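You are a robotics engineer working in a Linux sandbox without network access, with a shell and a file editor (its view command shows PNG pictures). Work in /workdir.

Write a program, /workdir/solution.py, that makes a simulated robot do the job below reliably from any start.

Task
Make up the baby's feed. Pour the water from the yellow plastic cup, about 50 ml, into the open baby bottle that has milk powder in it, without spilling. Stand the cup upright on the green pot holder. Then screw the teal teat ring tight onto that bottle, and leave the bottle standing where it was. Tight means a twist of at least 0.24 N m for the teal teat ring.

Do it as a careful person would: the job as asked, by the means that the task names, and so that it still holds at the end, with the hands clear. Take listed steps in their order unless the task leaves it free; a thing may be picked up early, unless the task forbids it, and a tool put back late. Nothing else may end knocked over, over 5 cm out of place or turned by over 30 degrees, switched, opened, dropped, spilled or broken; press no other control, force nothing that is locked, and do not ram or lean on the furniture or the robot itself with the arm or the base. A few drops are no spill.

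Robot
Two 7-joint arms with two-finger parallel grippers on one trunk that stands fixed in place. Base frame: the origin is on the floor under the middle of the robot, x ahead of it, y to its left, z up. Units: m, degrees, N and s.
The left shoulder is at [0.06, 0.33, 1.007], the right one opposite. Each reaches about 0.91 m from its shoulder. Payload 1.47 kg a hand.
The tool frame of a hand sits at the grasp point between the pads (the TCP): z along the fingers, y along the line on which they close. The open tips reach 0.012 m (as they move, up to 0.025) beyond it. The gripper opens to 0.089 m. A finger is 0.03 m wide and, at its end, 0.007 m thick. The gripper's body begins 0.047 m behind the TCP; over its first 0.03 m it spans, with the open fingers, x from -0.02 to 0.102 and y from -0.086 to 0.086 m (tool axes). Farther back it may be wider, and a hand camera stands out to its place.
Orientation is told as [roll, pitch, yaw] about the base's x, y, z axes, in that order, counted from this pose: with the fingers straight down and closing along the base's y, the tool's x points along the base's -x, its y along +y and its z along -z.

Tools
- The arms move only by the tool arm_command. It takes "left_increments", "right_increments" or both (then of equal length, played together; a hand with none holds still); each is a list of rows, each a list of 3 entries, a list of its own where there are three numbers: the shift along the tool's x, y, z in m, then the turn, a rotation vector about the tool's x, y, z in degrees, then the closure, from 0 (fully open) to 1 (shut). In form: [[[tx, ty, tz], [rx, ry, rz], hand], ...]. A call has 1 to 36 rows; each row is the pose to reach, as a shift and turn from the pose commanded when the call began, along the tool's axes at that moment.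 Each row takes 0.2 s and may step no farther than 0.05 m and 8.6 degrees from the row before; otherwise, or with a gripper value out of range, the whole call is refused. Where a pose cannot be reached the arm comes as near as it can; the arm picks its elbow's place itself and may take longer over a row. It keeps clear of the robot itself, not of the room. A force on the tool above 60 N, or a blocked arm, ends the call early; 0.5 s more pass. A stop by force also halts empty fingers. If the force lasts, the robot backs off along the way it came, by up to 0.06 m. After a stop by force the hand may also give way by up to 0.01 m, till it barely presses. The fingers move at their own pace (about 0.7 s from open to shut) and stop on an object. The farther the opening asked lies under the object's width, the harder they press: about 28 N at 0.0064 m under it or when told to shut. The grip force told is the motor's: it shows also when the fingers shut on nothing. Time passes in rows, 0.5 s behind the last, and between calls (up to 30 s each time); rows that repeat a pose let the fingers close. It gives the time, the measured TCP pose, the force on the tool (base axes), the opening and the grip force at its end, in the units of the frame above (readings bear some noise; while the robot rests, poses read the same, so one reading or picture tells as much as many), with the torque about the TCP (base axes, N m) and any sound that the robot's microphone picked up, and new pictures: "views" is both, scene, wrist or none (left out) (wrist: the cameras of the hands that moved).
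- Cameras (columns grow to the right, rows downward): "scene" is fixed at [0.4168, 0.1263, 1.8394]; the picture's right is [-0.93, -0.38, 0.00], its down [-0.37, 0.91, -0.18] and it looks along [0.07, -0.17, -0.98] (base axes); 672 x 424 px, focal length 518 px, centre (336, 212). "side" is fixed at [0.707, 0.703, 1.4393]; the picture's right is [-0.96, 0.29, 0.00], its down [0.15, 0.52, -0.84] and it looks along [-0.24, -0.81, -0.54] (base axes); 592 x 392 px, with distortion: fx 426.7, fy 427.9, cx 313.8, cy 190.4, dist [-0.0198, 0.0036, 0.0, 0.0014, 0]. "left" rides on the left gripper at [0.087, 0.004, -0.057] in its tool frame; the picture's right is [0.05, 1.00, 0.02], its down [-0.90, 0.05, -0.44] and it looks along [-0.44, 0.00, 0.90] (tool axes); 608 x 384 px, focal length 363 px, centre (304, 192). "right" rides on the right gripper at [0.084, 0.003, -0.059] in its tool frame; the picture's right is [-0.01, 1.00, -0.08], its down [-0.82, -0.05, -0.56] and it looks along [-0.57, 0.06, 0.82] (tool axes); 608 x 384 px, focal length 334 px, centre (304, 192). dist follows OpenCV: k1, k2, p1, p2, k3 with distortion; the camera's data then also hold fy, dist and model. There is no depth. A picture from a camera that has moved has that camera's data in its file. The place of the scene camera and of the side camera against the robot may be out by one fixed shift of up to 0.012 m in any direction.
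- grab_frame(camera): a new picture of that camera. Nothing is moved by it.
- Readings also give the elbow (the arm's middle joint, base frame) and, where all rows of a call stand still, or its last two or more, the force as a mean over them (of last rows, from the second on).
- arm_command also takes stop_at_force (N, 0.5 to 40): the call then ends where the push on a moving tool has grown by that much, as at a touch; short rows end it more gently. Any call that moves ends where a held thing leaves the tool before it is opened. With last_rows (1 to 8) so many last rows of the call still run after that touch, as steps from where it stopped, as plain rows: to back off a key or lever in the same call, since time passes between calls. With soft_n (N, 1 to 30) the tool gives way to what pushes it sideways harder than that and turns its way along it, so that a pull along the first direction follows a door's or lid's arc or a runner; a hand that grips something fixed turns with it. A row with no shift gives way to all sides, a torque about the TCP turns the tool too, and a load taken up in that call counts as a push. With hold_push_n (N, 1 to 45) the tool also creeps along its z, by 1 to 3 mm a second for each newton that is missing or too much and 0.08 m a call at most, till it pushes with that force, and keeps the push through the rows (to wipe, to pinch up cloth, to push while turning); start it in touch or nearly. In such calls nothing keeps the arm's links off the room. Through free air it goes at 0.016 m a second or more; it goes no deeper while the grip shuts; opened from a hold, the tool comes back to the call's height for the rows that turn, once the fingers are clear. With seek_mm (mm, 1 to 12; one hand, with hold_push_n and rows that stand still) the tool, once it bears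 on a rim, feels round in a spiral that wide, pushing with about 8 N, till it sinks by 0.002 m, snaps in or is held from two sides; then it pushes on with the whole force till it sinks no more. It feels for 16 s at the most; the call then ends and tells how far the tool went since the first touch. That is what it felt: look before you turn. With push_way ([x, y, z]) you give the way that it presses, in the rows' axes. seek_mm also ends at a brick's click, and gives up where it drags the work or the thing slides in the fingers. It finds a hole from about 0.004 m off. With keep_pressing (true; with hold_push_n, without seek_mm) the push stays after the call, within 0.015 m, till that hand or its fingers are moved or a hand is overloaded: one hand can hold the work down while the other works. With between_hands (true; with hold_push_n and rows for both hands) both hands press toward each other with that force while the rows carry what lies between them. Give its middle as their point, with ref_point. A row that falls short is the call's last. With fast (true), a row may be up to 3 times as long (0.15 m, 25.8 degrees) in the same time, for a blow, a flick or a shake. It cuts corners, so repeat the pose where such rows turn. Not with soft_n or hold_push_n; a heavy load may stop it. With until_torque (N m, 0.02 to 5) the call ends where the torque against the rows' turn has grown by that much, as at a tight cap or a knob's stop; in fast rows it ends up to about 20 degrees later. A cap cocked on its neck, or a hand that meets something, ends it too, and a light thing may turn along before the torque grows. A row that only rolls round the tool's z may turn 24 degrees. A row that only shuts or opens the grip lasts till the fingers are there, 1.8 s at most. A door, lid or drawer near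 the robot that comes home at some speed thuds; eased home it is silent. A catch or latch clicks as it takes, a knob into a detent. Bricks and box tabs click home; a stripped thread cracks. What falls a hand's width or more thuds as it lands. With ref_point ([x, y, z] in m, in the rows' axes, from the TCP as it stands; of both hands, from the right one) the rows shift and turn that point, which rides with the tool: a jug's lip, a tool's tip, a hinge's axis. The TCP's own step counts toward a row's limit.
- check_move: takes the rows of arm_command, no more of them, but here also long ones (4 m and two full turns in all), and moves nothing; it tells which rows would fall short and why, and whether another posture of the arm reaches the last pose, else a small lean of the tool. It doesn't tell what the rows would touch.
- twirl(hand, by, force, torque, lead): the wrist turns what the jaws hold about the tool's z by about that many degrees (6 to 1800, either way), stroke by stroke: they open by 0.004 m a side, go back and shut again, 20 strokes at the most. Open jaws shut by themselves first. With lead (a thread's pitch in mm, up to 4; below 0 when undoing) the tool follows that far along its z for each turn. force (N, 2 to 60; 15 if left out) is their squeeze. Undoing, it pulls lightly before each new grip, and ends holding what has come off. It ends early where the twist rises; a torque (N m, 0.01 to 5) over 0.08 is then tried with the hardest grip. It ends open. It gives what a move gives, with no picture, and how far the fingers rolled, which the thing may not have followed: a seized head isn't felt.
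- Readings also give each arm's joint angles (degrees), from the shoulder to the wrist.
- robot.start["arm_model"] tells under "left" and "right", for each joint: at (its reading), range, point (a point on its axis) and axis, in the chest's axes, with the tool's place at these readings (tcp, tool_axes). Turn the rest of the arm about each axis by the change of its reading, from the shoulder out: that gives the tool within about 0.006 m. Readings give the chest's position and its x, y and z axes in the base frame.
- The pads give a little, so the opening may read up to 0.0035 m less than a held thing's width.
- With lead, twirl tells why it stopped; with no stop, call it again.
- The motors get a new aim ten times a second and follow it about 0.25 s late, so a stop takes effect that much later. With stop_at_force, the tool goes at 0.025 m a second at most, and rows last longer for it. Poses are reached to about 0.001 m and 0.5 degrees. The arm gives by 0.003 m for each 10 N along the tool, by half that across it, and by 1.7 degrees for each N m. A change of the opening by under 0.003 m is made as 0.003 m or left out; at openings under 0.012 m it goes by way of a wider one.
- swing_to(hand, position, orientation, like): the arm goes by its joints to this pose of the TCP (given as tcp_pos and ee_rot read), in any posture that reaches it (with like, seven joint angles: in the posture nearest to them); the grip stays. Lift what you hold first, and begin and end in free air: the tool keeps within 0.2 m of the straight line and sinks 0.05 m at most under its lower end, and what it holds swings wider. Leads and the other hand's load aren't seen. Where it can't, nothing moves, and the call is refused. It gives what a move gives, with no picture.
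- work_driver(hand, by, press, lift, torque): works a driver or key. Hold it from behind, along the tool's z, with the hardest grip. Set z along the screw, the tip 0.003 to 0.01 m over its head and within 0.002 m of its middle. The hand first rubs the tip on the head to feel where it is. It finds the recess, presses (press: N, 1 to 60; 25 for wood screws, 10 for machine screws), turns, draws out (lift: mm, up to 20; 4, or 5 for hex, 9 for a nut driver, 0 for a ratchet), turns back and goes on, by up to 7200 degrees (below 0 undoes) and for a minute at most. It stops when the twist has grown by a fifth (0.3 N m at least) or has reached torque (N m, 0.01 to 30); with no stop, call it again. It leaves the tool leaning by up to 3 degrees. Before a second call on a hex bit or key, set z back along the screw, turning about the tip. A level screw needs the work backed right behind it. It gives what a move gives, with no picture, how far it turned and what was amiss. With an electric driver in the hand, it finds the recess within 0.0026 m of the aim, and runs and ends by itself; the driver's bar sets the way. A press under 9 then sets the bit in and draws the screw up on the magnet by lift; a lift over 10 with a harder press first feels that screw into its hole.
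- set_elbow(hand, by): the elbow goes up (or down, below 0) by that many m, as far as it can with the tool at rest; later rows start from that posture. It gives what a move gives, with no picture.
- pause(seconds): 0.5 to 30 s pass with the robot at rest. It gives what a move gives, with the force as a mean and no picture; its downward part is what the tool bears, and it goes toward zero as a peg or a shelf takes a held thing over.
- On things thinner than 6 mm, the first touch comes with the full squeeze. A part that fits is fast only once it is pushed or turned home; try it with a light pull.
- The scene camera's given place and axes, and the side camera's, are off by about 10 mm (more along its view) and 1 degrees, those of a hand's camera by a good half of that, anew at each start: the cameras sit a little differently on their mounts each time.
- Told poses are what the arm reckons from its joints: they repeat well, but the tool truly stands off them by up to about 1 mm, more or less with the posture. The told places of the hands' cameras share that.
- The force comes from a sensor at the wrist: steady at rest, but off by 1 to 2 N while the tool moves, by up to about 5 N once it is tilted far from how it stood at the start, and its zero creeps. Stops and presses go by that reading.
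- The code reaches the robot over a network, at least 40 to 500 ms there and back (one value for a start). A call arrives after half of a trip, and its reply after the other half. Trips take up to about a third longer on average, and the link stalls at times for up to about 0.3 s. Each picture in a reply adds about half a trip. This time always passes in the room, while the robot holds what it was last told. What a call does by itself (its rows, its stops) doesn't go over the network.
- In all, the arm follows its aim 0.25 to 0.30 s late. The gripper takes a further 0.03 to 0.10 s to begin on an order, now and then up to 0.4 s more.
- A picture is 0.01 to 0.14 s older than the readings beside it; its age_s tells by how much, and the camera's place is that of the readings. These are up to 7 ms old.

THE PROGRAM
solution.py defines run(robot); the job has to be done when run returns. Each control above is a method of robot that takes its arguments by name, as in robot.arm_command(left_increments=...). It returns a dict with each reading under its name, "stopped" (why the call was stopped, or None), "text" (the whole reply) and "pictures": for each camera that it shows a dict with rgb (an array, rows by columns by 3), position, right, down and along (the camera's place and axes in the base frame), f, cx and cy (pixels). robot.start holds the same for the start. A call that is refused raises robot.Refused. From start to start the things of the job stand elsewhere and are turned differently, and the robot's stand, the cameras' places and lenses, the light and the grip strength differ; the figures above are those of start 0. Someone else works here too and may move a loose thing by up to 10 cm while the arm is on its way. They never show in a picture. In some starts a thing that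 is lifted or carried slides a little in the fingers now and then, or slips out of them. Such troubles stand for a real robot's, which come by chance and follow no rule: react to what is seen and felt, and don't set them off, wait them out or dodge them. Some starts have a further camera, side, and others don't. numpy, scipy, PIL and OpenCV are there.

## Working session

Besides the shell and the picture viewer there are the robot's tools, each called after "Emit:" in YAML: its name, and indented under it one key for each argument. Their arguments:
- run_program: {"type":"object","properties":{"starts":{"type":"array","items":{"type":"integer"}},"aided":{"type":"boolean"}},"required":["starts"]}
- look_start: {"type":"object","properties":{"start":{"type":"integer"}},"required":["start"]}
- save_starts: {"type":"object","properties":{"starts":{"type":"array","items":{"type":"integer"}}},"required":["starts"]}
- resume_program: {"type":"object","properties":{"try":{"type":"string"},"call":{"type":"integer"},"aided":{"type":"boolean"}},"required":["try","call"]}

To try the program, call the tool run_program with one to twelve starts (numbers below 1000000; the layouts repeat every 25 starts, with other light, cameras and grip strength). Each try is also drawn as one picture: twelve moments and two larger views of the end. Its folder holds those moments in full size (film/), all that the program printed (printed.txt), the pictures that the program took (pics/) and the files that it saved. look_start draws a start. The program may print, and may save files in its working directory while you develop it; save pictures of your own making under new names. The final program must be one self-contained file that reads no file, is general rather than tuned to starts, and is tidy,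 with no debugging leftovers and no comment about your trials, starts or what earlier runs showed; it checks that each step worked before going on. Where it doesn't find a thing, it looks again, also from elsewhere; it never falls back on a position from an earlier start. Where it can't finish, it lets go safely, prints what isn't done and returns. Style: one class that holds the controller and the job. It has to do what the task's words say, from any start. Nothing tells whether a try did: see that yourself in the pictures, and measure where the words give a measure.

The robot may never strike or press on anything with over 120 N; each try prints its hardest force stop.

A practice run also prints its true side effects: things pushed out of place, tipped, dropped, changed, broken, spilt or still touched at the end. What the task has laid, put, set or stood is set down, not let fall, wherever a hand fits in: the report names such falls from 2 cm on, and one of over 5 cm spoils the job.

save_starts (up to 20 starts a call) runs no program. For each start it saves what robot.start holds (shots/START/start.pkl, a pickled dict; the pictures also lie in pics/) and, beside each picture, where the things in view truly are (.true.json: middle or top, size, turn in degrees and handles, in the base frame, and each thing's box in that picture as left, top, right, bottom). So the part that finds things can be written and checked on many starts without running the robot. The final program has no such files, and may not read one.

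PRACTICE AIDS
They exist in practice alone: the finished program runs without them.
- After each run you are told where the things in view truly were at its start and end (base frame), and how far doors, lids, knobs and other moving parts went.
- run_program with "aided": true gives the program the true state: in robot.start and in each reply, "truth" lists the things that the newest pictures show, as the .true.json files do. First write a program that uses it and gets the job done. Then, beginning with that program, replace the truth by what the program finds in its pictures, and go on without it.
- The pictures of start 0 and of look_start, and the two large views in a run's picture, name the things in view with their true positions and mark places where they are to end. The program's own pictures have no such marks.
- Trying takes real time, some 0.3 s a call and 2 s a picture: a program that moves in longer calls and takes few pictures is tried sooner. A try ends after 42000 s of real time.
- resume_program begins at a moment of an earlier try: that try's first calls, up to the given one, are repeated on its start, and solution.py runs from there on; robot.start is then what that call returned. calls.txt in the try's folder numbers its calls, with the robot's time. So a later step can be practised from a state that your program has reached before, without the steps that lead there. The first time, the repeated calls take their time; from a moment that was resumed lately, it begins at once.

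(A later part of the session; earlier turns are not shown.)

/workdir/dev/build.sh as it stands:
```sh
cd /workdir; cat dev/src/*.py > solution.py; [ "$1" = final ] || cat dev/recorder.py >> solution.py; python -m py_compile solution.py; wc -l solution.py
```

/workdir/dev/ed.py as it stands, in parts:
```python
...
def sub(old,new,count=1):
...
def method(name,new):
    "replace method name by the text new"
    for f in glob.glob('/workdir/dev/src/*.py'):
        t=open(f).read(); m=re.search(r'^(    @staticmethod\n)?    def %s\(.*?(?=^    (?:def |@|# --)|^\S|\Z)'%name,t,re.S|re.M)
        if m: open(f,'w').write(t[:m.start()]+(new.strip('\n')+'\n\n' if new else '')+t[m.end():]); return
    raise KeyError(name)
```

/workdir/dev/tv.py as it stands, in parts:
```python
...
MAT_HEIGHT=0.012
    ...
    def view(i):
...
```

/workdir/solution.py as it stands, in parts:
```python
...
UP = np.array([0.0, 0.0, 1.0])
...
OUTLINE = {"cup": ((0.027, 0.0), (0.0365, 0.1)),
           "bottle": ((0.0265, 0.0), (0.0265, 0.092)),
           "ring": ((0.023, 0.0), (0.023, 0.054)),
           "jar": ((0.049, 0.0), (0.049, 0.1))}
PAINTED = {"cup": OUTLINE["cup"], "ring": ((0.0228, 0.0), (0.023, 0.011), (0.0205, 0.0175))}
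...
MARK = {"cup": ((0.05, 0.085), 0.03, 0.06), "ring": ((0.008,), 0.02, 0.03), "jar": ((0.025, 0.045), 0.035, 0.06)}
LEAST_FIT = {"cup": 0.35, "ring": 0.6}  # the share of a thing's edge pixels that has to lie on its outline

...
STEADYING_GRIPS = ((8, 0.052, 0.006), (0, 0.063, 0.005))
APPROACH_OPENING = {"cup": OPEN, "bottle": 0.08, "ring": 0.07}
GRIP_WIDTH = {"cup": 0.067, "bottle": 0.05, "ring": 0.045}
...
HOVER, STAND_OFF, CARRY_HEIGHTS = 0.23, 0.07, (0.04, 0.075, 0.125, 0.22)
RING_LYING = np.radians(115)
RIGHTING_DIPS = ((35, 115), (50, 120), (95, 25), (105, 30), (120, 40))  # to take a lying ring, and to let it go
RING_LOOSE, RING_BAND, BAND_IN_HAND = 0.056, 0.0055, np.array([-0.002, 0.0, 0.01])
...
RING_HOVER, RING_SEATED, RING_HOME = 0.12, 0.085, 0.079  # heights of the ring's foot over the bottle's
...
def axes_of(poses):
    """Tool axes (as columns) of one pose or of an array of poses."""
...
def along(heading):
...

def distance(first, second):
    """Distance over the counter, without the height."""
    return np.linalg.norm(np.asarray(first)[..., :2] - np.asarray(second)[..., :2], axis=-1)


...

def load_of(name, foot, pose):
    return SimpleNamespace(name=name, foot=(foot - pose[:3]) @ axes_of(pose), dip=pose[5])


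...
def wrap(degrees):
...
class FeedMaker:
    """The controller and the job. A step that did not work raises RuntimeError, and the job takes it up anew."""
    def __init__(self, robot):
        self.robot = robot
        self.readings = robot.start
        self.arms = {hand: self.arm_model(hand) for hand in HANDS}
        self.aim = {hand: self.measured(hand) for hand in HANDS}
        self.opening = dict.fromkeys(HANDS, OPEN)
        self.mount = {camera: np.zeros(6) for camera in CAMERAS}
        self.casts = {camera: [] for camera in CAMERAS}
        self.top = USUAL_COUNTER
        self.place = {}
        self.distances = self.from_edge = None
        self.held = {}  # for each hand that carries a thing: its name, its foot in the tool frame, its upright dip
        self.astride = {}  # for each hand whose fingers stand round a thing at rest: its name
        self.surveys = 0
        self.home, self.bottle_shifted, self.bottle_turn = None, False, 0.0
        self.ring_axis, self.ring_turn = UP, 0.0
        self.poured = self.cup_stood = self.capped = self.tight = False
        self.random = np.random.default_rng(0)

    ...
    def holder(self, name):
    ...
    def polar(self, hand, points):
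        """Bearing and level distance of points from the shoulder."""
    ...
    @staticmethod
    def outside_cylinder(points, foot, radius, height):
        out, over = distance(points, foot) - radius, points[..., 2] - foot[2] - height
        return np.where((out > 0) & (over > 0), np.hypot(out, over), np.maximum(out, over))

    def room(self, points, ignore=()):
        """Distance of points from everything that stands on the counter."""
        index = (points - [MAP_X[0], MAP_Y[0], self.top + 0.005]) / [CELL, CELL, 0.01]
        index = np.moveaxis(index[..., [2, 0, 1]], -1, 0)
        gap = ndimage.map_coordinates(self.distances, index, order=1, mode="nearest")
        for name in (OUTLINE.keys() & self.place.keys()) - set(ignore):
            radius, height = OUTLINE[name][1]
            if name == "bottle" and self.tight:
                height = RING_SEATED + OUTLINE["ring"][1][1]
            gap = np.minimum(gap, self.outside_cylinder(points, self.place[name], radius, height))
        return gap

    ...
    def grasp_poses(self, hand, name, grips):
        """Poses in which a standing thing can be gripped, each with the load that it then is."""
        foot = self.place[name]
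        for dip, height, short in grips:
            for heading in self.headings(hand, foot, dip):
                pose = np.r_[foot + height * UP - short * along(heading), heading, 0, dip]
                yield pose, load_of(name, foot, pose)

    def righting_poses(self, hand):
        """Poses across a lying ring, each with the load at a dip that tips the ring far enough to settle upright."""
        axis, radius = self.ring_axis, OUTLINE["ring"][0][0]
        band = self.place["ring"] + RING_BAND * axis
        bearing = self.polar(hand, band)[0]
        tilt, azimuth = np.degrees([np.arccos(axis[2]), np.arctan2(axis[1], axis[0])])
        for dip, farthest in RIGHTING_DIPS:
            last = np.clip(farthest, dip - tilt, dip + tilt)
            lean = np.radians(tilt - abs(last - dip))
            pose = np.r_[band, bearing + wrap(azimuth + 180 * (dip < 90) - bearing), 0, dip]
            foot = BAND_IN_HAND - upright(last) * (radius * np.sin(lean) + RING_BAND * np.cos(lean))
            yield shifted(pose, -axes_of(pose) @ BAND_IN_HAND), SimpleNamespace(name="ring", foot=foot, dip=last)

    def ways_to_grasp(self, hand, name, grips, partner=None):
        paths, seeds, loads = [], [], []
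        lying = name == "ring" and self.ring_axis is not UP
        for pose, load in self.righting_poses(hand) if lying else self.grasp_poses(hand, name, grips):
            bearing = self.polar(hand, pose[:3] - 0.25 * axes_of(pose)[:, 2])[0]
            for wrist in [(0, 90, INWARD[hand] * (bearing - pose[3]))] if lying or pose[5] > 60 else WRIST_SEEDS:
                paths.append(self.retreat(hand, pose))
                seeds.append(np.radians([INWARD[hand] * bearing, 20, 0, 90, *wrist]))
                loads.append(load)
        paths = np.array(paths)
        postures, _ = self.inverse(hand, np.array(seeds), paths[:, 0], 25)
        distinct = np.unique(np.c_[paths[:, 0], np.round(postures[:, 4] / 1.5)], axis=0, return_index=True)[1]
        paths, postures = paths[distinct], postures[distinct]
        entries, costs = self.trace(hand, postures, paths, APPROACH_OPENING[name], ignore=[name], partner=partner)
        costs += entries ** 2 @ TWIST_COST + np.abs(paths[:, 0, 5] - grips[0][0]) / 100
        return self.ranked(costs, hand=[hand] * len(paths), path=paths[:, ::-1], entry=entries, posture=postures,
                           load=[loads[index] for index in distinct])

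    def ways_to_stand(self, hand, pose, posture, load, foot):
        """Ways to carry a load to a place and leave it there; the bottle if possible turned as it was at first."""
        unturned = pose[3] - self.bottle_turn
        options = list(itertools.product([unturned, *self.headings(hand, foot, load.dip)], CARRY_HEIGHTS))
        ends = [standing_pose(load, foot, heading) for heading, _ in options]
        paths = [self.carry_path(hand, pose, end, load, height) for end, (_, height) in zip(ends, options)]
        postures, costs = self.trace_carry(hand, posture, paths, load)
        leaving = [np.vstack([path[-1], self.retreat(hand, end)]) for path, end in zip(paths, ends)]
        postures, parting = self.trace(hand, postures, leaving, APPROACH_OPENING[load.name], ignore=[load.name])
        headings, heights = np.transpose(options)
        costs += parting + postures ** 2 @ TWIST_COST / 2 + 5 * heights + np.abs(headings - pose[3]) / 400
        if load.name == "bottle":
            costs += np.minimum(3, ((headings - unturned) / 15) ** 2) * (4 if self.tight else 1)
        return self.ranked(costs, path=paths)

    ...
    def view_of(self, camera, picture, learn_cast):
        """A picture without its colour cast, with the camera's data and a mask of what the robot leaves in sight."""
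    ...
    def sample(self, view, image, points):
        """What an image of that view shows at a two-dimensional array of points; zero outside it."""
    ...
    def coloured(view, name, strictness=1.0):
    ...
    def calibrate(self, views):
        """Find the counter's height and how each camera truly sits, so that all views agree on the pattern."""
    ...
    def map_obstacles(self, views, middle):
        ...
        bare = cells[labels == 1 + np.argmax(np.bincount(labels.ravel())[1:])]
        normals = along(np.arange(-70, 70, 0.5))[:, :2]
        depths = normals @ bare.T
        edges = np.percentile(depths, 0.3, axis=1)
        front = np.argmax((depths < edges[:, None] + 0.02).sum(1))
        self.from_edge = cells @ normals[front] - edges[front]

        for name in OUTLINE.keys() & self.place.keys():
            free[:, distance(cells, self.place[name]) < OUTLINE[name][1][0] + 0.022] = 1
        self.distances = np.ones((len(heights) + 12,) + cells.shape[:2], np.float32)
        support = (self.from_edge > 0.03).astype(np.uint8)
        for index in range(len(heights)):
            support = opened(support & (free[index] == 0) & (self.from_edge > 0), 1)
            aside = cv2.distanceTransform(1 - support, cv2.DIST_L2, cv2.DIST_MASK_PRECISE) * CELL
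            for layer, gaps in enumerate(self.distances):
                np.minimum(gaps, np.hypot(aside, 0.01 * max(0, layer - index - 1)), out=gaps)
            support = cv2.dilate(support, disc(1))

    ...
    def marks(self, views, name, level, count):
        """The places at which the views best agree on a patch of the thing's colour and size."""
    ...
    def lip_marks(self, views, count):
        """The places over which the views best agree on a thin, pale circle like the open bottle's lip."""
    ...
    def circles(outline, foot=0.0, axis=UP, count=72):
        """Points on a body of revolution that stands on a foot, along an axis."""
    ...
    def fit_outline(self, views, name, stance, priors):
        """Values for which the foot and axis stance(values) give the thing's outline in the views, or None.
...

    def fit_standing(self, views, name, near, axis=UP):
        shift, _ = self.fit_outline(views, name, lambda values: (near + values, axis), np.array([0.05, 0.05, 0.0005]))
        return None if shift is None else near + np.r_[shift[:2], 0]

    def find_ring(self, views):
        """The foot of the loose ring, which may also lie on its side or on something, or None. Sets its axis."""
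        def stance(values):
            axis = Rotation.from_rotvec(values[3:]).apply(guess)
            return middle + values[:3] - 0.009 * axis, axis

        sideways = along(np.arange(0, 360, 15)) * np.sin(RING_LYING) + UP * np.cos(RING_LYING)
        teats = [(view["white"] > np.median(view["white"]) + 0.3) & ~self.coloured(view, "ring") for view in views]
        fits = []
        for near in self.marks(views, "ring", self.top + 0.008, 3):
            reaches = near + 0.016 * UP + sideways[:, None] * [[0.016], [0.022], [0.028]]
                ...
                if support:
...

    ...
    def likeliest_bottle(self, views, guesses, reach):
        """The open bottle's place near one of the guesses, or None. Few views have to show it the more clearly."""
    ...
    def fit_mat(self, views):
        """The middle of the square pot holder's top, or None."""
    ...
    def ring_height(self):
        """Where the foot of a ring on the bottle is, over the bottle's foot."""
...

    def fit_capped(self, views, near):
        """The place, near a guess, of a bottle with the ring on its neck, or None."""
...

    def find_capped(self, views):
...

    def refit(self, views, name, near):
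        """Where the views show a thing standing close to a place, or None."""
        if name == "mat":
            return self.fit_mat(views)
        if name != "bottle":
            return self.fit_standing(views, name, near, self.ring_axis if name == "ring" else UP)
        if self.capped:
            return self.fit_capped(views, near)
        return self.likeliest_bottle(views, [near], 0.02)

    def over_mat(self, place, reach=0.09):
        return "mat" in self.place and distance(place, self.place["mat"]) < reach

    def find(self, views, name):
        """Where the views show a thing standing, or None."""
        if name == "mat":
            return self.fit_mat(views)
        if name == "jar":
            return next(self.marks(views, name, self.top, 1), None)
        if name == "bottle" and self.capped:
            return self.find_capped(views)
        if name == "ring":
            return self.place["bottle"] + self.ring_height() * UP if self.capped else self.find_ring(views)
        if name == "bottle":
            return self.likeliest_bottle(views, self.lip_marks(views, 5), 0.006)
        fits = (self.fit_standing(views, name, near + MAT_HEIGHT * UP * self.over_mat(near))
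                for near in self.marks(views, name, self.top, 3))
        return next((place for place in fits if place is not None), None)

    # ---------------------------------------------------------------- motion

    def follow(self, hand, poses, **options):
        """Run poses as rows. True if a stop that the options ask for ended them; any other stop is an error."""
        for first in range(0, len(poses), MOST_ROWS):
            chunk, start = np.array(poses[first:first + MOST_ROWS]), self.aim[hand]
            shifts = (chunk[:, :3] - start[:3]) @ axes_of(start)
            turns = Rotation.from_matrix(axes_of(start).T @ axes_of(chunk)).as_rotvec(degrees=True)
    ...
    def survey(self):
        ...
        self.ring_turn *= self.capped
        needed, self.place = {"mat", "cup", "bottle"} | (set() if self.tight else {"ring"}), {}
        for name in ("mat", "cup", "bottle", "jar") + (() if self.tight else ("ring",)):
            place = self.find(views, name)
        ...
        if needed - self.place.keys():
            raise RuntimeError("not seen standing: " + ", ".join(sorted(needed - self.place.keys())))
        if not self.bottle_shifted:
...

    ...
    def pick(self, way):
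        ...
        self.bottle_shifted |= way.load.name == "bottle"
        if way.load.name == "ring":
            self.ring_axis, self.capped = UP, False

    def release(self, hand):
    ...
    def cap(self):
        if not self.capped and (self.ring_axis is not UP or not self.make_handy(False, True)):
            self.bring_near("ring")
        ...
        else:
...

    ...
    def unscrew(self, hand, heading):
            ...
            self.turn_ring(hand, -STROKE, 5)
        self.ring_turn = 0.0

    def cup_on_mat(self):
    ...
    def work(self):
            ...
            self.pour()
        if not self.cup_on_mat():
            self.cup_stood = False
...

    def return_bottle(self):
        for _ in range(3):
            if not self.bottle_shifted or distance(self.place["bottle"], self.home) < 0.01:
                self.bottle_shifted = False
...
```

Emit:
run_program:
  starts: [3000,3001,3002,3003,3004,3005,3006,3007,3008]
  aided: false

```text
start 3000: the program ran to its end; ended at 360 s after 189 calls; force stops 0; side effects: none; picture: runs/033_start3000/film.png
truly, at the start (base frame, m): plastic cup middle [0.481, -0.121, 0.904], turned 179.0 degrees; baby bottle middle [0.619, -0.03, 0.9], turned 118.0 degrees; pot holder middle [0.645, 0.214, 0.86], turned 109.0 degrees; teal teat ring middle [0.537, -0.205, 0.881], turned -100.0 degrees
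truly, at the end (base frame, m): plastic cup middle [0.647, 0.205, 0.914], turned -131.0 degrees; baby bottle middle [0.619, -0.03, 0.9], turned 117.0 degrees; pot holder middle [0.645, 0.214, 0.86], turned 109.0 degrees
truly, parts that move: kettle lid turns from 0 (shut) to 80 (open) degrees: -0 at the start, -0 to -0 on the way, -0 at the end; kettle switch turns from 0 (shut) to 12 (open) degrees: 0 at the start, 0 to 0 on the way, 0 at the end; right middle cupboard door turns from 0 (shut) to 92 (open) degrees: 0 at the start, 0 to 0 on the way, 0 at the end
The ring is tight at 0.41 N m after 790 degrees.
The feed is made up.

start 3001: the program ran to its end; ended at 447 s after 229 calls; force stops 0; side effects: none; picture: runs/033_start3001/film.png
truly, at the start (base frame, m): plastic cup middle [0.415, 0.072, 0.896], turned -10.0 degrees; baby bottle middle [0.609, -0.259, 0.892], turned -86.0 degrees; pot holder middle [0.67, 0.179, 0.852], turned -155.0 degrees; kettle switch middle [0.581, -0.389, 1.035], turned to 0.0 degrees (shut 0.0, open 12.0); jar lid middle [0.607, -0.084, 0.853], turned -142.0 degrees; teal teat ring middle [0.545, -0.203, 0.873], turned -115.0 degrees
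truly, at the end (base frame, m): plastic cup middle [0.672, 0.174, 0.907], turned 41.0 degrees; baby bottle middle [0.609, -0.259, 0.892], turned -85.0 degrees; pot holder middle [0.67, 0.179, 0.852], turned -155.0 degrees; kettle switch middle [0.581, -0.389, 1.035], turned to 0.0 degrees (shut 0.0, open 12.0)
truly, parts that move: kettle switch turns from 0 (shut) to 12 (open) degrees: 0 at the start, 0 to 0 on the way, 0 at the end; kettle lid turns from 0 (shut) to 80 (open) degrees: -0 at the start, -0 to -0 on the way, -0 at the end; left socket switch turns from -7 (shut) to 7 (open) degrees: -7 at the start, -7 to -7 on the way, -7 at the end; right socket switch turns from -7 (shut) to 7 (open) degrees: -7 at the start, -7 to -7 on the way, -7 at the end
The ring is tight at 0.42 N m after 793 degrees.
The feed is made up.

start 3002: the program ran to its end; ended at 436 s after 226 calls; force stops 0; side effects: none; picture: runs/033_start3002/film.png
truly, at the start (base frame, m): plastic cup middle [0.573, -0.164, 0.903], turned 67.0 degrees; baby bottle middle [0.707, -0.244, 0.899], turned -10.0 degrees; pot holder middle [0.515, 0.212, 0.859], turned 83.0 degrees; kettle switch middle [0.612, -0.509, 1.041], turned to 0.0 degrees (shut 0.0, open 12.0); teal teat ring middle [0.598, -0.252, 0.88], turned -121.0 degrees
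truly, at the end (base frame, m): plastic cup middle [0.524, 0.208, 0.913], turned 111.0 degrees; baby bottle middle [0.707, -0.243, 0.899], turned -10.0 degrees; pot holder middle [0.515, 0.212, 0.859], turned 83.0 degrees; kettle switch middle [0.612, -0.509, 1.041], turned to 0.0 degrees (shut 0.0, open 12.0)
truly, parts that move: kettle switch turns from 0 (shut) to 12 (open) degrees: 0 at the start, 0 to 0 on the way, 0 at the end; kettle lid turns from 0 (shut) to 80 (open) degrees: -0 at the start, -0 to -0 on the way, -0 at the end
The ring is tight at 0.42 N m after 791 degrees.
The feed is made up.

start 3003: the program ran to its end; ended at 409 s after 190 calls; force stops 0; side effects: none; picture: runs/033_start3003/film.png
truly, at the start (base frame, m): plastic cup middle [0.498, -0.25, 0.9], turned -68.0 degrees; baby bottle middle [0.561, -0.134, 0.896], turned -107.0 degrees; pot holder middle [0.704, 0.227, 0.856], turned -1.0 degrees
truly, at the end (base frame, m): plastic cup middle [0.701, 0.219, 0.91], turned -72.0 degrees; baby bottle middle [0.558, -0.135, 0.896], turned -106.0 degrees; pot holder middle [0.704, 0.227, 0.856], turned -1.0 degrees
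truly, parts that move: kettle switch turns from 0 (shut) to 12 (open) degrees: 0 at the start, 0 to 0 on the way, 0 at the end; kettle lid turns from 0 (shut) to 80 (open) degrees: -0 at the start, -0 to -0 on the way, -0 at the end
The ring is tight at 0.41 N m after 790 degrees.
The feed is made up.

start 3004: the program ran to its end; ended at 432 s after 229 calls; force stops 0; side effects: none; picture: runs/033_start3004/film.png
truly, at the start (base frame, m): plastic cup middle [0.432, -0.246, 0.895], turned 38.0 degrees; baby bottle middle [0.786, -0.171, 0.891], turned -71.0 degrees; pot holder middle [0.821, 0.161, 0.85], turned 98.0 degrees; milk powder jar middle [0.68, 0.039, 0.892], turned -97.0 degrees; measuring scoop middle [0.7, 0.033, 0.886], turned 172.0 degrees; jar lid middle [0.606, -0.11, 0.852], turned -104.0 degrees
truly, at the end (base frame, m): plastic cup middle [0.817, 0.159, 0.905], turned 58.0 degrees; baby bottle middle [0.785, -0.17, 0.891], turned -71.0 degrees; pot holder middle [0.821, 0.161, 0.85], turned 98.0 degrees
truly, parts that move: ceiling light switch turns from -7 (shut) to 7 (open) degrees: 7 at the start, 7 to 7 on the way, 7 at the end; sink light switch turns from -7 (shut) to 7 (open) degrees: -7 at the start, -7 to -7 on the way, -7 at the end; left socket switch turns from -7 (shut) to 7 (open) degrees: -7 at the start, -7 to -7 on the way, -7 at the end; right socket switch turns from -7 (shut) to 7 (open) degrees: -7 at the start, -7 to -7 on the way, -7 at the end; kettle switch turns from 0 (shut) to 12 (open) degrees: 0 at the start, 0 to 0 on the way, 0 at the end; kettle lid turns from 0 (shut) to 80 (open) degrees: -0 at the start, -0 to -0 on the way, -0 at the end
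The ring is tight at 0.42 N m after 791 degrees.
The feed is made up.

start 3005: the program ran to its end; ended at 345 s after 191 calls; force stops 0; side effects: none; picture: runs/033_start3005/film.png
truly, at the start (base frame, m): plastic cup middle [0.568, -0.031, 0.9], turned -43.0 degrees; baby bottle middle [0.52, -0.152, 0.896], turned -105.0 degrees; pot holder middle [0.568, 0.297, 0.855], turned -145.0 degrees
truly, at the end (base frame, m): plastic cup middle [0.564, 0.289, 0.91], turned -12.0 degrees; baby bottle middle [0.52, -0.152, 0.896], turned -106.0 degrees; pot holder middle [0.569, 0.297, 0.855], turned -145.0 degrees
truly, parts that move: kettle lid turns from 0 (shut) to 80 (open) degrees: -0 at the start, -0 to -0 on the way, -0 at the end; kettle switch turns from 0 (shut) to 12 (open) degrees: 0 at the start, 0 to 0 on the way, 0 at the end
The ring is tight at 0.41 N m after 793 degrees.
The feed is made up.

start 3006: the program ran to its end; ended at 543 s after 228 calls; force stops 0; side effects: none; picture: runs/033_start3006/film.png
truly, at the start (base frame, m): plastic cup middle [0.458, 0.343, 0.903], turned -131.0 degrees; baby bottle middle [0.716, 0.515, 0.899], turned 93.0 degrees; pot holder middle [0.276, 0.535, 0.858], turned 18.0 degrees
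truly, at the end (base frame, m): plastic cup middle [0.279, 0.534, 0.913], turned -61.0 degrees; baby bottle middle [0.716, 0.515, 0.899], turned 92.0 degrees; pot holder middle [0.276, 0.535, 0.858], turned 18.0 degrees
truly, parts that move: ceiling light switch turns from -7 (shut) to 7 (open) degrees: 7 at the start, 7 to 7 on the way, 7 at the end; sink light switch turns from -7 (shut) to 7 (open) degrees: -7 at the start, -7 to -7 on the way, -7 at the end; left socket switch turns from -7 (shut) to 7 (open) degrees: -7 at the start, -7 to -7 on the way, -7 at the end; right socket switch turns from -7 (shut) to 7 (open) degrees: -7 at the start, -7 to -7 on the way, -7 at the end; kettle lid turns from 0 (shut) to 80 (open) degrees: -0 at the start, -0 to -0 on the way, -0 at the end; kettle switch turns from 0 (shut) to 12 (open) degrees: 0 at the start, 0 to 0 on the way, 0 at the end
The ring is tight at 0.45 N m after 803 degrees.
The feed is made up.

start 3007: the program ran to its end; ended at 509 s after 286 calls; force stops 0; side effects: child cup tipped; child cup was dropped, not set down; picture: runs/033_start3007/film.png
truly, at the start (base frame, m): plastic cup middle [0.58, 0.092, 0.897], turned -3.0 degrees; baby bottle middle [0.515, -0.113, 0.893], turned 31.0 degrees; pot holder middle [0.653, 0.254, 0.853], turned -82.0 degrees; teal teat ring middle [0.519, -0.199, 0.874], turned -112.0 degrees
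truly, at the end (base frame, m): plastic cup middle [0.705, 0.16, 0.88], turned -101.0 degrees; baby bottle middle [0.515, -0.113, 0.893], turned 31.0 degrees; pot holder middle [0.655, 0.261, 0.853], turned -82.0 degrees; kettle switch middle [0.633, -0.479, 1.036], turned to 0.0 degrees (shut 0.0, open 12.0)
truly, parts that move: kettle switch turns from 0 (shut) to 12 (open) degrees: 0 at the start, 0 to 0 on the way, 0 at the end; left socket switch turns from -7 (shut) to 7 (open) degrees: -7 at the start, -7 to -7 on the way, -7 at the end; kettle lid turns from 0 (shut) to 80 (open) degrees: -0 at the start, -0 to -0 on the way, -0 at the end
Trouble: the cup slipped out of the left hand
Trouble: there is no clear way to move the cup
Trouble: there is no clear way to move the cup
Trouble: not seen standing: cup
Trouble: there is no clear way to move the cup
Trouble: the cup is not where it was expected
Not done: standing the cup on the pot holder, screwing the ring tight

start 3008: the program ran to its end; ended at 343 s after 190 calls; force stops 0; side effects: none; picture: runs/033_start3008/film.png
truly, at the start (base frame, m): plastic cup middle [0.453, -0.073, 0.902], turned -3.0 degrees; baby bottle middle [0.47, -0.292, 0.898], turned 173.0 degrees; pot holder middle [0.588, 0.126, 0.858], turned 108.0 degrees; kettle switch middle [0.647, -0.431, 1.04], turned to 0.0 degrees (shut 0.0, open 12.0); teal teat ring middle [0.567, -0.307, 0.879], turned -133.0 degrees
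truly, at the end (base frame, m): plastic cup middle [0.588, 0.115, 0.912], turned -10.0 degrees; baby bottle middle [0.47, -0.291, 0.898], turned 171.0 degrees; pot holder middle [0.588, 0.126, 0.858], turned 108.0 degrees
truly, parts that move: kettle switch turns from 0 (shut) to 12 (open) degrees: 0 at the start, 0 to 0 on the way, 0 at the end; kettle lid turns from 0 (shut) to 80 (open) degrees: -0 at the start, -0 to -0 on the way, -0 at the end
The ring is tight at 0.42 N m after 796 degrees.
The feed is made up.
```

View /workdir/runs/033_start3007/film.png

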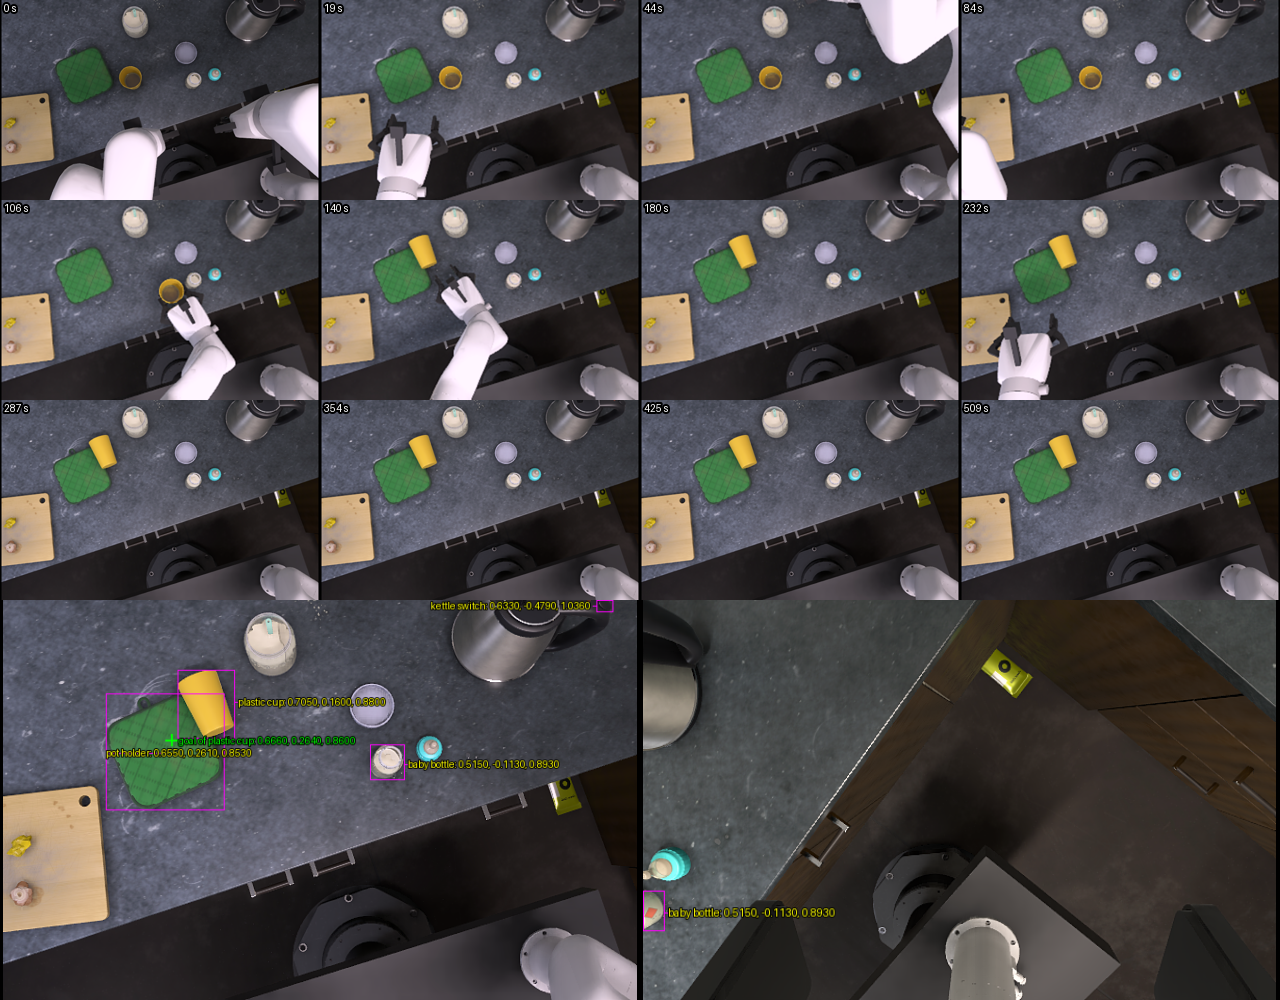

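```bash
cd /workdir; sed -n 52,82p runs/033_start3007/calls.txt | tr '\n' ';'; ls runs/033_start3007/pics | grep png | sed -n 24,40p | tr '\n' ' '
```

```text
52 100.4 s grab_frame;53 103.2 s swing_to;54 103.3 s grab_frame;55 106.2 s swing_to;56 106.4 s grab_frame;57 107.4 s arm_command;58 112.6 s arm_command;59 112.7 s grab_frame;60 113.8 s arm_command;61 116.9 s arm_command;62 117.1 s grab_frame;63 118.2 s arm_command;64 123.9 s arm_command;65 127.6 s pause;66 131.7 s arm_command;67 131.9 s grab_frame;68 132.9 s arm_command;69 137.0 s arm_command;70 137.2 s grab_frame;71 139.9 s arm_command;72 141.3 s pause;73 142.6 s arm_command;74 144.7 s arm_command;75 144.8 s grab_frame;76 146.3 s arm_command;77 148.5 s swing_to;78 150.5 s swing_to;79 150.7 s grab_frame;80 152.8 s swing_to;81 152.9 s grab_frame;82 155.1 s swing_to;058_left.png 060_left.png 065_scene.png 067_right.png 070_left.png 074_left.png 077_left.png 084_left.png 087_left.png 093_left.png 098_scene.png 100_left.png 102_left.png 104_left.png 107_left.png 109_left.png 111_left.png 
```

```bash
cd /workdir && cat dev/scen.py; cut -c1-260 dev/exp_rec.py | head -32; sed -n 1,17p dev/tv.py | cut -c1-260; cat runs/033_start3007/pics/100_left.json | tr -d ' \n' | cut -c1-400
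```

```text
import sys,pickle,glob,numpy as np
S={}
for a in sys.argv[1:]:
    n,k=a.split('='); st=pickle.load(open(sorted(glob.glob(f'runs/*_start{n}/truth.pkl'))[-1],'rb'))[1]; S[tuple(np.round(st['left_tcp_pos'],4).tolist())]=k
assert len(S)==len(sys.argv)-1
open('solution.py','a').write(open('dev/exp_rec.py').read()+'\nSCEN=%r\n'%S)

def experiment(f,spy):
    kind=SCEN[tuple(np.round(spy.start['left_tcp_pos'],4).tolist())]; spy.log('SCENARIO',kind); print(kind); rng=np.random.default_rng(int(spy.start['left_tcp_pos'][0]*1e4)); done=set()
    def once(k):
        if k in done: return False
        done.add(k); return True
    def over(*a): raise StopAsyncIteration
    def before(name,fn):
        g=getattr(f,name)
        def w(*a,**k): fn(*a); return g(*a,**k)
        setattr(f,name,w)
    def nopour(): f.poured=True; f.cup_on_mat=lambda:True
    def displace(name,d):
        for a in rng.permutation(np.arange(0,360,15)):
            p=f.place[name]+d*along(a); i=((p[:2]-[MAP_X[0],MAP_Y[0]])/CELL).astype(int)
            if name=='mat' or f.room(p[None],[name])[0]>.06 and f.from_edge[i[0],i[1]]>.04: f.place[name]=p; spy.log('DISPLACED',name,a); return
    if kind in('lay','drop'):
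        def pour():
            nopour(); spot=f.handier_spot('ring',lambda s:0 if f.from_edge[int(s[0]/CELL),int((s[1]+.95)/CELL)]>.12 else 2,np.inf); w=f.plan_shift('ring',spot); f.pick(w); f.bring_over(w.hand,spot); h=w.hand
            p=f.aim[h].copy(); p[2]=f.top+(.04 if kind=='lay' else .09)
            ways=[np.array([f.aim[h],shifted(f.aim[h],.04*UP),shifted(p,.03*UP)+[0,0,0,t,0,d-p[5]],p+[0,0,0,t,0,d-p[5]]]) for t in range(-90,91,30) for d in(22,)]
            c=f.trace(h,f.posture(h),ways,.045,ignore=['ring'])[1]+rng.uniform(0,2,len(ways)); assert np.isfinite(c.min())
            f.carry(h,ways[c.argmin()]); f.astride[h]=f.held.pop(h).name; f.grip(h,.085); spy.pause(seconds=1); raise RuntimeError('laid over')
        f.pour=pour; f.screw=over
    if kind=='moved':
        before('pour',lambda:once('c') and displace('cup',.07)); before('cap',lambda:once('r') and displace('ring',.06))
        before('carry',lambda h,p:f.holder('cup') and once('b') and displace('bottle',.05)); before('stand_cup',lambda:once('m') and displace('mat',.06)); f.screw=over
    if kind=='screw':
        f.pour=nopour
        def stop(*a):
            if f.ring_turn>250 and once('s'): raise RuntimeError('fake stop')
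        before('turn_ring',stop)
import sys,pickle,glob,types,time; sys.path.insert(0,'dev')
from mont import mont
import numpy as np
np.set_printoptions(precision=1,suppress=True,linewidth=220)
exec(''.join(open(f).read() for f in sorted(glob.glob('dev/src/*.py'))))
MAT_HEIGHT=0.012
if not hasattr(FeedMaker,'body'): FeedMaker.body=lambda s,h,q,w:(s.forward(h,q)[2],np.full(7,.08))
NAMES={'cup':'plastic cup','bottle':'baby bottle','ring':'teal teat ring','jar':'milk powder jar','mat':'pot holder'}
def foot(t): return np.array([*t['centre'][:2],t['foot_top_z'][0]])
def load(run,n=None):
    S=[p for p in pickle.load(open(run+'/shots.pkl','rb')) if p['cam']!='side'][:n]; T,start=pickle.load(open(run+'/truth.pkl','rb'))
    f=FeedMaker(types.SimpleNamespace(start=start)); V=[]
    for p in S: f.readings=p['read']; V.append(f.view_of(p['cam'],p,True))
    try: f.top,f.mount=pickle.load(open(run+'/cal.pkl','rb'))
    except FileNotFoundError: f.calibrate(V); pickle.dump((f.top,f.mount),open(run+'/cal.pkl','wb'))
    f.T=T; f.true={k:foot(T[n]) for k,n in NAMES.items()}
    return f,V
{"position":[0.4892,0.596,1.375],"right":[0.6045,-0.7954,0.0437],"down":[-0.7691,-0.597,-0.2284],"along":[0.2078,0.1045,-0.9725],"f":317.2,"cx":304.0,"cy":192.0,"age_s":0.022}
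```

```bash
cd /workdir && cat > dev/e1.py <<'E'
from ed import *
sub('''RING_LYING = np.radians(115)
''','')
sub('''LEAST_FIT = {''','''# Things on their side as (painted part, tilt of the axis, height of that part's middle, an outline from that middle
# on that shows which way they point: the cup's wall, the teat, the milk).
LYING = {"cup": ("cup", 84.6, 0.0316, ((0.025, -0.047), (0.034, 0.047))),
         "ring": ("ring", 115, 0.024, ((0, 0.016), (0, 0.022), (0, 0.028))),
         "bottle": ("ring", 90, 0.0265, ((0, 0.022), (0, 0.028), (0.012, -0.05), (0.012, -0.07)))}
LEAST_FIT = {''')
sub('''        self.place = {}
        self.distances''','''        self.place = {}
        self.lying = {}  # for each thing that has fallen over: its axis
        self.distances''')
sub('''        self.ring_axis, self.ring_turn = UP, 0.0
''','''        self.ring_turn = 0.0
''')
method('outside_cylinder','''
    @staticmethod
    def outside_cylinder(points, foot, radius, height, axis=UP):
        """Distance of points from a cylinder; an upright one reaches down to the floor."""
        rise = (points - foot) @ axis
        out = np.linalg.norm(points - foot - rise[..., None] * axis, axis=-1) - radius
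        over = rise - height if axis is UP else np.maximum(rise - height, -rise)
        return np.where((out > 0) & (over > 0), np.hypot(out, over), np.maximum(out, over))

    def cylinder_of(self, name):
        radius, height = OUTLINE[name][1]
        if name == "bottle" and self.tight:
            height = RING_SEATED + OUTLINE["ring"][1][1]
        return self.place[name], radius, height, self.lying.get(name, UP)
''')
sub('''            radius, height = OUTLINE[name][1]
            if name == "bottle" and self.tight:
                height = RING_SEATED + OUTLINE["ring"][1][1]
            gap = np.minimum(gap, self.outside_cylinder(points, self.place[name], radius, height))
''','''            gap = np.minimum(gap, self.outside_cylinder(points, *self.cylinder_of(name)))
''')
sub('''            free[:, distance(cells, self.place[name]) < OUTLINE[name][1][0] + 0.022] = 1
''','''            foot, radius, height, axis = self.cylinder_of(name)
            for rise in np.linspace(0, height, 4):
                free[:, distance(cells, foot + rise * axis) < radius + 0.022] = 1
''')
sub('''        axis, radius = self.ring_axis, OUTLINE''','''        axis, radius = self.lying["ring"], OUTLINE''')
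sub('''    def righting_poses(self, hand):
''','''    def lying_poses(self, hand, name):
        """Poses across a lying cup or bottle, which then sits in the fingers as if it had been taken standing."""
        foot, axis = self.place[name], self.lying[name]
        heading, tilt = self.pointing(hand, name)
        for dip, height, short in LYING_GRIPS[name]:
            pose = np.r_[foot + height * axis + short * UP, heading, 0, dip + tilt]
            yield pose, load_of(name, foot, pose, dip)

    def pointing(self, hand, name):
        """The heading along a lying thing's axis, and the tilt of that axis."""
        (x, y, z), bearing = self.lying[name], self.polar(hand, self.place[name])[0]
        return bearing + wrap(np.degrees(np.arctan2(y, x)) - bearing), np.degrees(np.arccos(z))

    def righting_poses(self, hand):
''')
sub('''def load_of(name, foot, pose):
    return SimpleNamespace(name=name, foot=(foot - pose[:3]) @ axes_of(pose), dip=pose[5])''','''def load_of(name, foot, pose, dip):
    return SimpleNamespace(name=name, foot=(foot - pose[:3]) @ axes_of(pose), dip=dip)''')
sub("yield pose, load_of(name, foot, pose)\n","yield pose, load_of(name, foot, pose, dip)\n")
method('pointing','')
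sub('''        heading, tilt = self.pointing(hand, name)
        for dip, height, short in LYING_GRIPS[name]:
            pose = np.r_[foot + height * axis + short * UP, heading, 0, dip + tilt]
''','''        bearing, (tilt, azimuth) = self.polar(hand, foot)[0], angles_of(axis)
        for dip, height, short in LYING_GRIPS[name]:
            pose = np.r_[foot + height * axis + short * UP, bearing + wrap(azimuth - bearing), 0, dip + tilt]
''')
sub('''        bearing = self.polar(hand, band)[0]
        tilt, azimuth = np.degrees([np.arccos(axis[2]), np.arctan2(axis[1], axis[0])])
''','''        bearing, (tilt, azimuth) = self.polar(hand, band)[0], angles_of(axis)
''')
sub('''def distance(first, second):''','''def angles_of(axis):
    """How far an axis is tilted, and toward which heading."""
    return np.degrees([np.arccos(axis[2]), np.arctan2(axis[1], axis[0])])


def distance(first, second):''')
sub('''APPROACH_OPENING = {''','''LYING_GRIPS = {"cup": ((0, 0.077, 0.004), (10, 0.06, 0.006), (26, 0.059, 0.008), (42, 0.075, 0.004)),
               "bottle": ((10, 0.057, 0.004), (20, 0.048, 0.004), (33, 0.048, 0.005), (48, 0.062, 0.003))}
APPROACH_OPENING = {''')
sub('''        lying = name == "ring" and self.ring_axis is not UP
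        for pose, load in self.righting_poses(hand) if lying else self.grasp_poses(hand, name, grips):
''','''        lying, poses = name in self.lying, self.grasp_poses(hand, name, grips)
        if lying:
            poses = self.righting_poses(hand) if name == "ring" else self.lying_poses(hand, name)
        for pose, load in poses:
''')
sub('''        if load.name == "bottle":
            costs +=''','''        if load.name == "bottle" and pose[5] < 90:
            costs +=''')
method('fit_standing','''
    def fit_resting(self, views, name, near, axis=UP):
        """The foot of a painted thing that rests at the level and along the axis given, or None."""
        shift, _ = self.fit_outline(views, name, lambda values: (near + values, axis), np.array([0.05, 0.05, 0.0005]))
        return None if shift is None else near + np.r_[shift[:2], 0]

    def fit_loose(self, views, name, guesses):
        """Foot (or None) and axis of a painted thing, from guesses at its middle and axis when it is at rest."""
        def stance(values):
            axis = Rotation.from_rotvec(values[3:]).apply(guess)
            return middle + values[:3] - PAINTED[name][-1][1] / 2 * axis, axis

        fits = [(0, None, UP)]
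        for middle, guess in guesses:
            values, support = self.fit_outline(views, name, stance, np.array([0.05, 0.05, 0.01, 0.3, 0.3, 0.3]))
            if support:
                foot, axis = stance(values)
                at_rest = abs(values[2]) < 0.006 and abs(axis[2] - guess[2]) < 0.1
                fits.append((support * (1 + at_rest), foot, UP if axis[2] > 0.93 else axis))
        return max(fits, key=lambda fit: fit[0])[1:]

    def lying_guesses(self, views, name):
        """Middles and axes with which the painted part of a thing on its side would match the views."""
        part, tilt, height, outline = LYING[name]
        axes = along(np.arange(0, 360, 15)) * np.sin(np.radians(tilt)) + UP * np.cos(np.radians(tilt))
        shapes = np.array([self.circles(outline, 0, axis, 12) for axis in axes])
        masks = [self.coloured(view, part) for view in views]
        if part == "ring":
            masks = [(view["white"] > np.median(view["white"]) + 0.3) & ~mask for view, mask in zip(views, masks)]
        for near in self.marks(views, part, self.top + height - np.mean(MARK[part][0]), 3):
            middle = np.r_[near[:2], self.top + height]
            votes = sum(self.sample(view, mask, middle + shapes).sum(1) for view, mask in zip(views, masks))
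            yield middle, axes[votes.argmax()]
            if part == "cup":
                yield middle, axes[votes.argmax()] * [-1, -1, 1]

    def find_loose(self, views, name):
        """The foot of the cup or the ring, which may stand, also on something flat, or lie on its side; or None."""
        middle = self.top + PAINTED[name][-1][1] / 2
        guesses = [(np.r_[near[:2], middle + base], UP)
                   for near in self.marks(views, name, self.top + 0.008, 3) for base in (0, MAT_HEIGHT)]
        foot, axis = self.fit_loose(views, name, guesses + list(self.lying_guesses(views, name)))
        if axis is not UP:
            self.lying[name] = axis
        elif foot is not None and foot[2] < self.top + 0.008:
            return self.fit_resting(views, name, np.r_[foot[:2], self.top])
        return foot
''')
method('find_ring','')
method('fit_capped','''
    def fit_capped(self, views, near, axis=UP):
        """The place, near a guess, of a bottle with the ring on its neck, or None."""
        foot = near + self.ring_height() * axis
        shift, _ = self.fit_outline(views, "ring", lambda values: (foot + values, axis), np.array([0.05, 0.05, 0.002]))
        return None if shift is None else near + np.r_[shift[:2], 0]
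''')
sub('''    def refit(self''','''    def find_fallen_bottle(self, views):
        foot, axis = self.fit_loose(views, "ring", self.lying_guesses(views, "bottle"))
        if abs(axis[2]) > 0.4:
            return None
        self.lying["bottle"], self.bottle_shifted = axis, True
        return foot - RING_HOME * axis

    def refit(self''')
method('refit','''
    def refit(self, views, name, near):
        """Where the views show a thing close to a place, resting as it did, or None."""
        if name == "mat":
            return self.fit_mat(views)
        if name != "bottle":
            return self.fit_resting(views, name, near, self.lying.get(name, UP))
        if self.capped:
            return self.fit_capped(views, near, self.lying.get(name, UP))
        return self.likeliest_bottle(views, [near], 0.02)
''')
method('over_mat','')
method('find','''
    def find(self, views, name):
        """Where the views show a thing, or None. The cup and the bottle have to stand as long as they could spill."""
        if name == "mat":
            return self.fit_mat(views)
        if name == "jar":
            return next(self.marks(views, name, self.top, 1), None)
        if name == "bottle" and self.capped:
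            place = self.find_capped(views)
            return self.find_fallen_bottle(views) if place is None and self.tight else place
        if name == "bottle":
            return self.likeliest_bottle(views, self.lip_marks(views, 5), 0.006)
        if name == "ring" and self.capped:
            return self.place["bottle"] + self.ring_height() * UP
        if name == "ring" or self.poured:
            return self.find_loose(views, name)
        fits = (self.fit_resting(views, name, near + MAT_HEIGHT * UP * self.over_mat(near))
                for near in self.marks(views, name, self.top, 3))
        return next((place for place in fits if place is not None), None)

    def over_mat(self, place, reach=0.09):
        return "mat" in self.place and distance(place, self.place["mat"]) < reach
''')
sub('''        needed, self.place = {"mat", "cup", "bottle"} | (set() if self.tight else {"ring"}), {}
''','''        needed, self.place, self.lying = {"mat", "cup", "bottle"} | (set() if self.tight else {"ring"}), {}, {}
''')
sub('"not seen standing: "','"not found: "')
sub('''        if way.load.name == "ring":
            self.ring_axis, self.capped = UP, False
''','''        self.capped &= way.load.name != "ring"
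        self.lying.pop(way.load.name, None)
''')
sub('''(self.ring_axis is not UP or not''','''("ring" in self.lying or not''')
method('cup_on_mat','''
    def stands_at(self, name, foot, tolerance):
        return not self.holder(name) and name not in self.lying and distance(self.place[name], foot) < tolerance
''')
sub('''if not self.cup_on_mat():''','''if not self.stands_at("cup", self.place["mat"], 0.04):''')
sub('''distance(self.place["bottle"], self.home) < 0.01:''','''self.stands_at("bottle", self.home, 0.01):''')
E
(cd dev && python e1.py) && sh dev/build.sh && grep -n -E "ring_axis|fit_standing" solution.py; awk 'length>120' dev/src/*.py
cat > dev/t1.py <<'E'
import sys,json; sys.path.insert(0,'dev')
from tv import *
T,start=pickle.load(open('runs/031_start2007/truth.pkl','rb'))
ps=sorted(glob.glob('runs/033_start3007/pics/*.png')); ks=[i for i,p in enumerate(ps) if 'scene' in p]
for k in (ks[1],ks[3],ks[4],ks[5]):
    f=FeedMaker(types.SimpleNamespace(start=start)); f.not_robot=lambda v:np.ones(v['light'].shape,np.uint8); V=[]
    for p in ps[k:k+19]:
        d=json.load(open(p[:-3]+'json')); d['rgb']=cv2.imread(p)[:,:,::-1]; V.append(f.view_of(p[:-4].split('_')[-1],d,True))
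    f.calibrate(V); f.poured=True; t=time.time()
    print([(m*1e3,angles_of(a)) for m,a in f.lying_guesses(V,'cup')])
    p=f.find(V,'cup'); a=f.lying.get('cup',UP); print(k,(p+.05*a)*1e3,angles_of(a),f.find(V,'ring')*1e3,'%.1fs'%(time.time()-t))
E
python dev/t1.py
```

```text
1637 solution.py
[(array([1005. ,  680. ,  878.7]), array([  84.6, -150. ])), (array([1005. ,  680. ,  878.7]), array([84.6, 30. ])), (array([580. ,  95. , 878.7]), array([ 84.6, 180. ])), (array([580. ,  95. , 878.7]), array([84.6, -0. ])), (array([ 365. , -505. ,  878.7]), array([ 84.6, 105. ])), (array([ 365. , -505. ,  878.7]), array([ 84.6, -75. ]))]
4 [579.6  92.1 897.1] [0. 0.] [ 517.5 -199.   847.1] 6.1s
[(array([705. , 160. , 878.6]), array([84.6,  0. ])), (array([705. , 160. , 878.6]), array([  84.6, -180. ])), (array([1005. ,  680. ,  878.6]), array([  84.6, -150. ])), (array([1005. ,  680. ,  878.6]), array([84.6, 30. ])), (array([550. , 540. , 878.6]), array([  84.6, -150. ])), (array([550. , 540. , 878.6]), array([84.6, 30. ]))]
33 [703.9 160.7 880.1] [85.7  5.1] [ 517.4 -199.2  847. ] 5.9s
[(array([705. , 160. , 878.5]), array([84.6,  0. ])), (array([705. , 160. , 878.5]), array([  84.6, -180. ])), (array([1010. ,  690. ,  878.5]), array([  84.6, -135. ])), (array([1010. ,  690. ,  878.5]), array([84.6, 45. ])), (array([ 360. , -770. ,  878.5]), array([ 84.6, 135. ])), (array([ 360. , -770. ,  878.5]), array([ 84.6, -45. ]))]
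52 [704.1 160.5 879.9] [85.4  5.2] [ 517.4 -199.1  846.9] 5.6s
[(array([710. , 160. , 878.5]), array([84.6,  0. ])), (array([710. , 160. , 878.5]), array([  84.6, -180. ])), (array([1005. ,  680. ,  878.5]), array([84.6, 90. ])), (array([1005. ,  680. ,  878.5]), array([ 84.6, -90. ])), (array([550. , 540. , 878.5]), array([  84.6, -150. ])), (array([550. , 540. , 878.5]), array([84.6, 30. ]))]
71 [704.1 160.8 879.9] [85.5  5.3] [ 517.4 -199.   846.9] 5.8s
```

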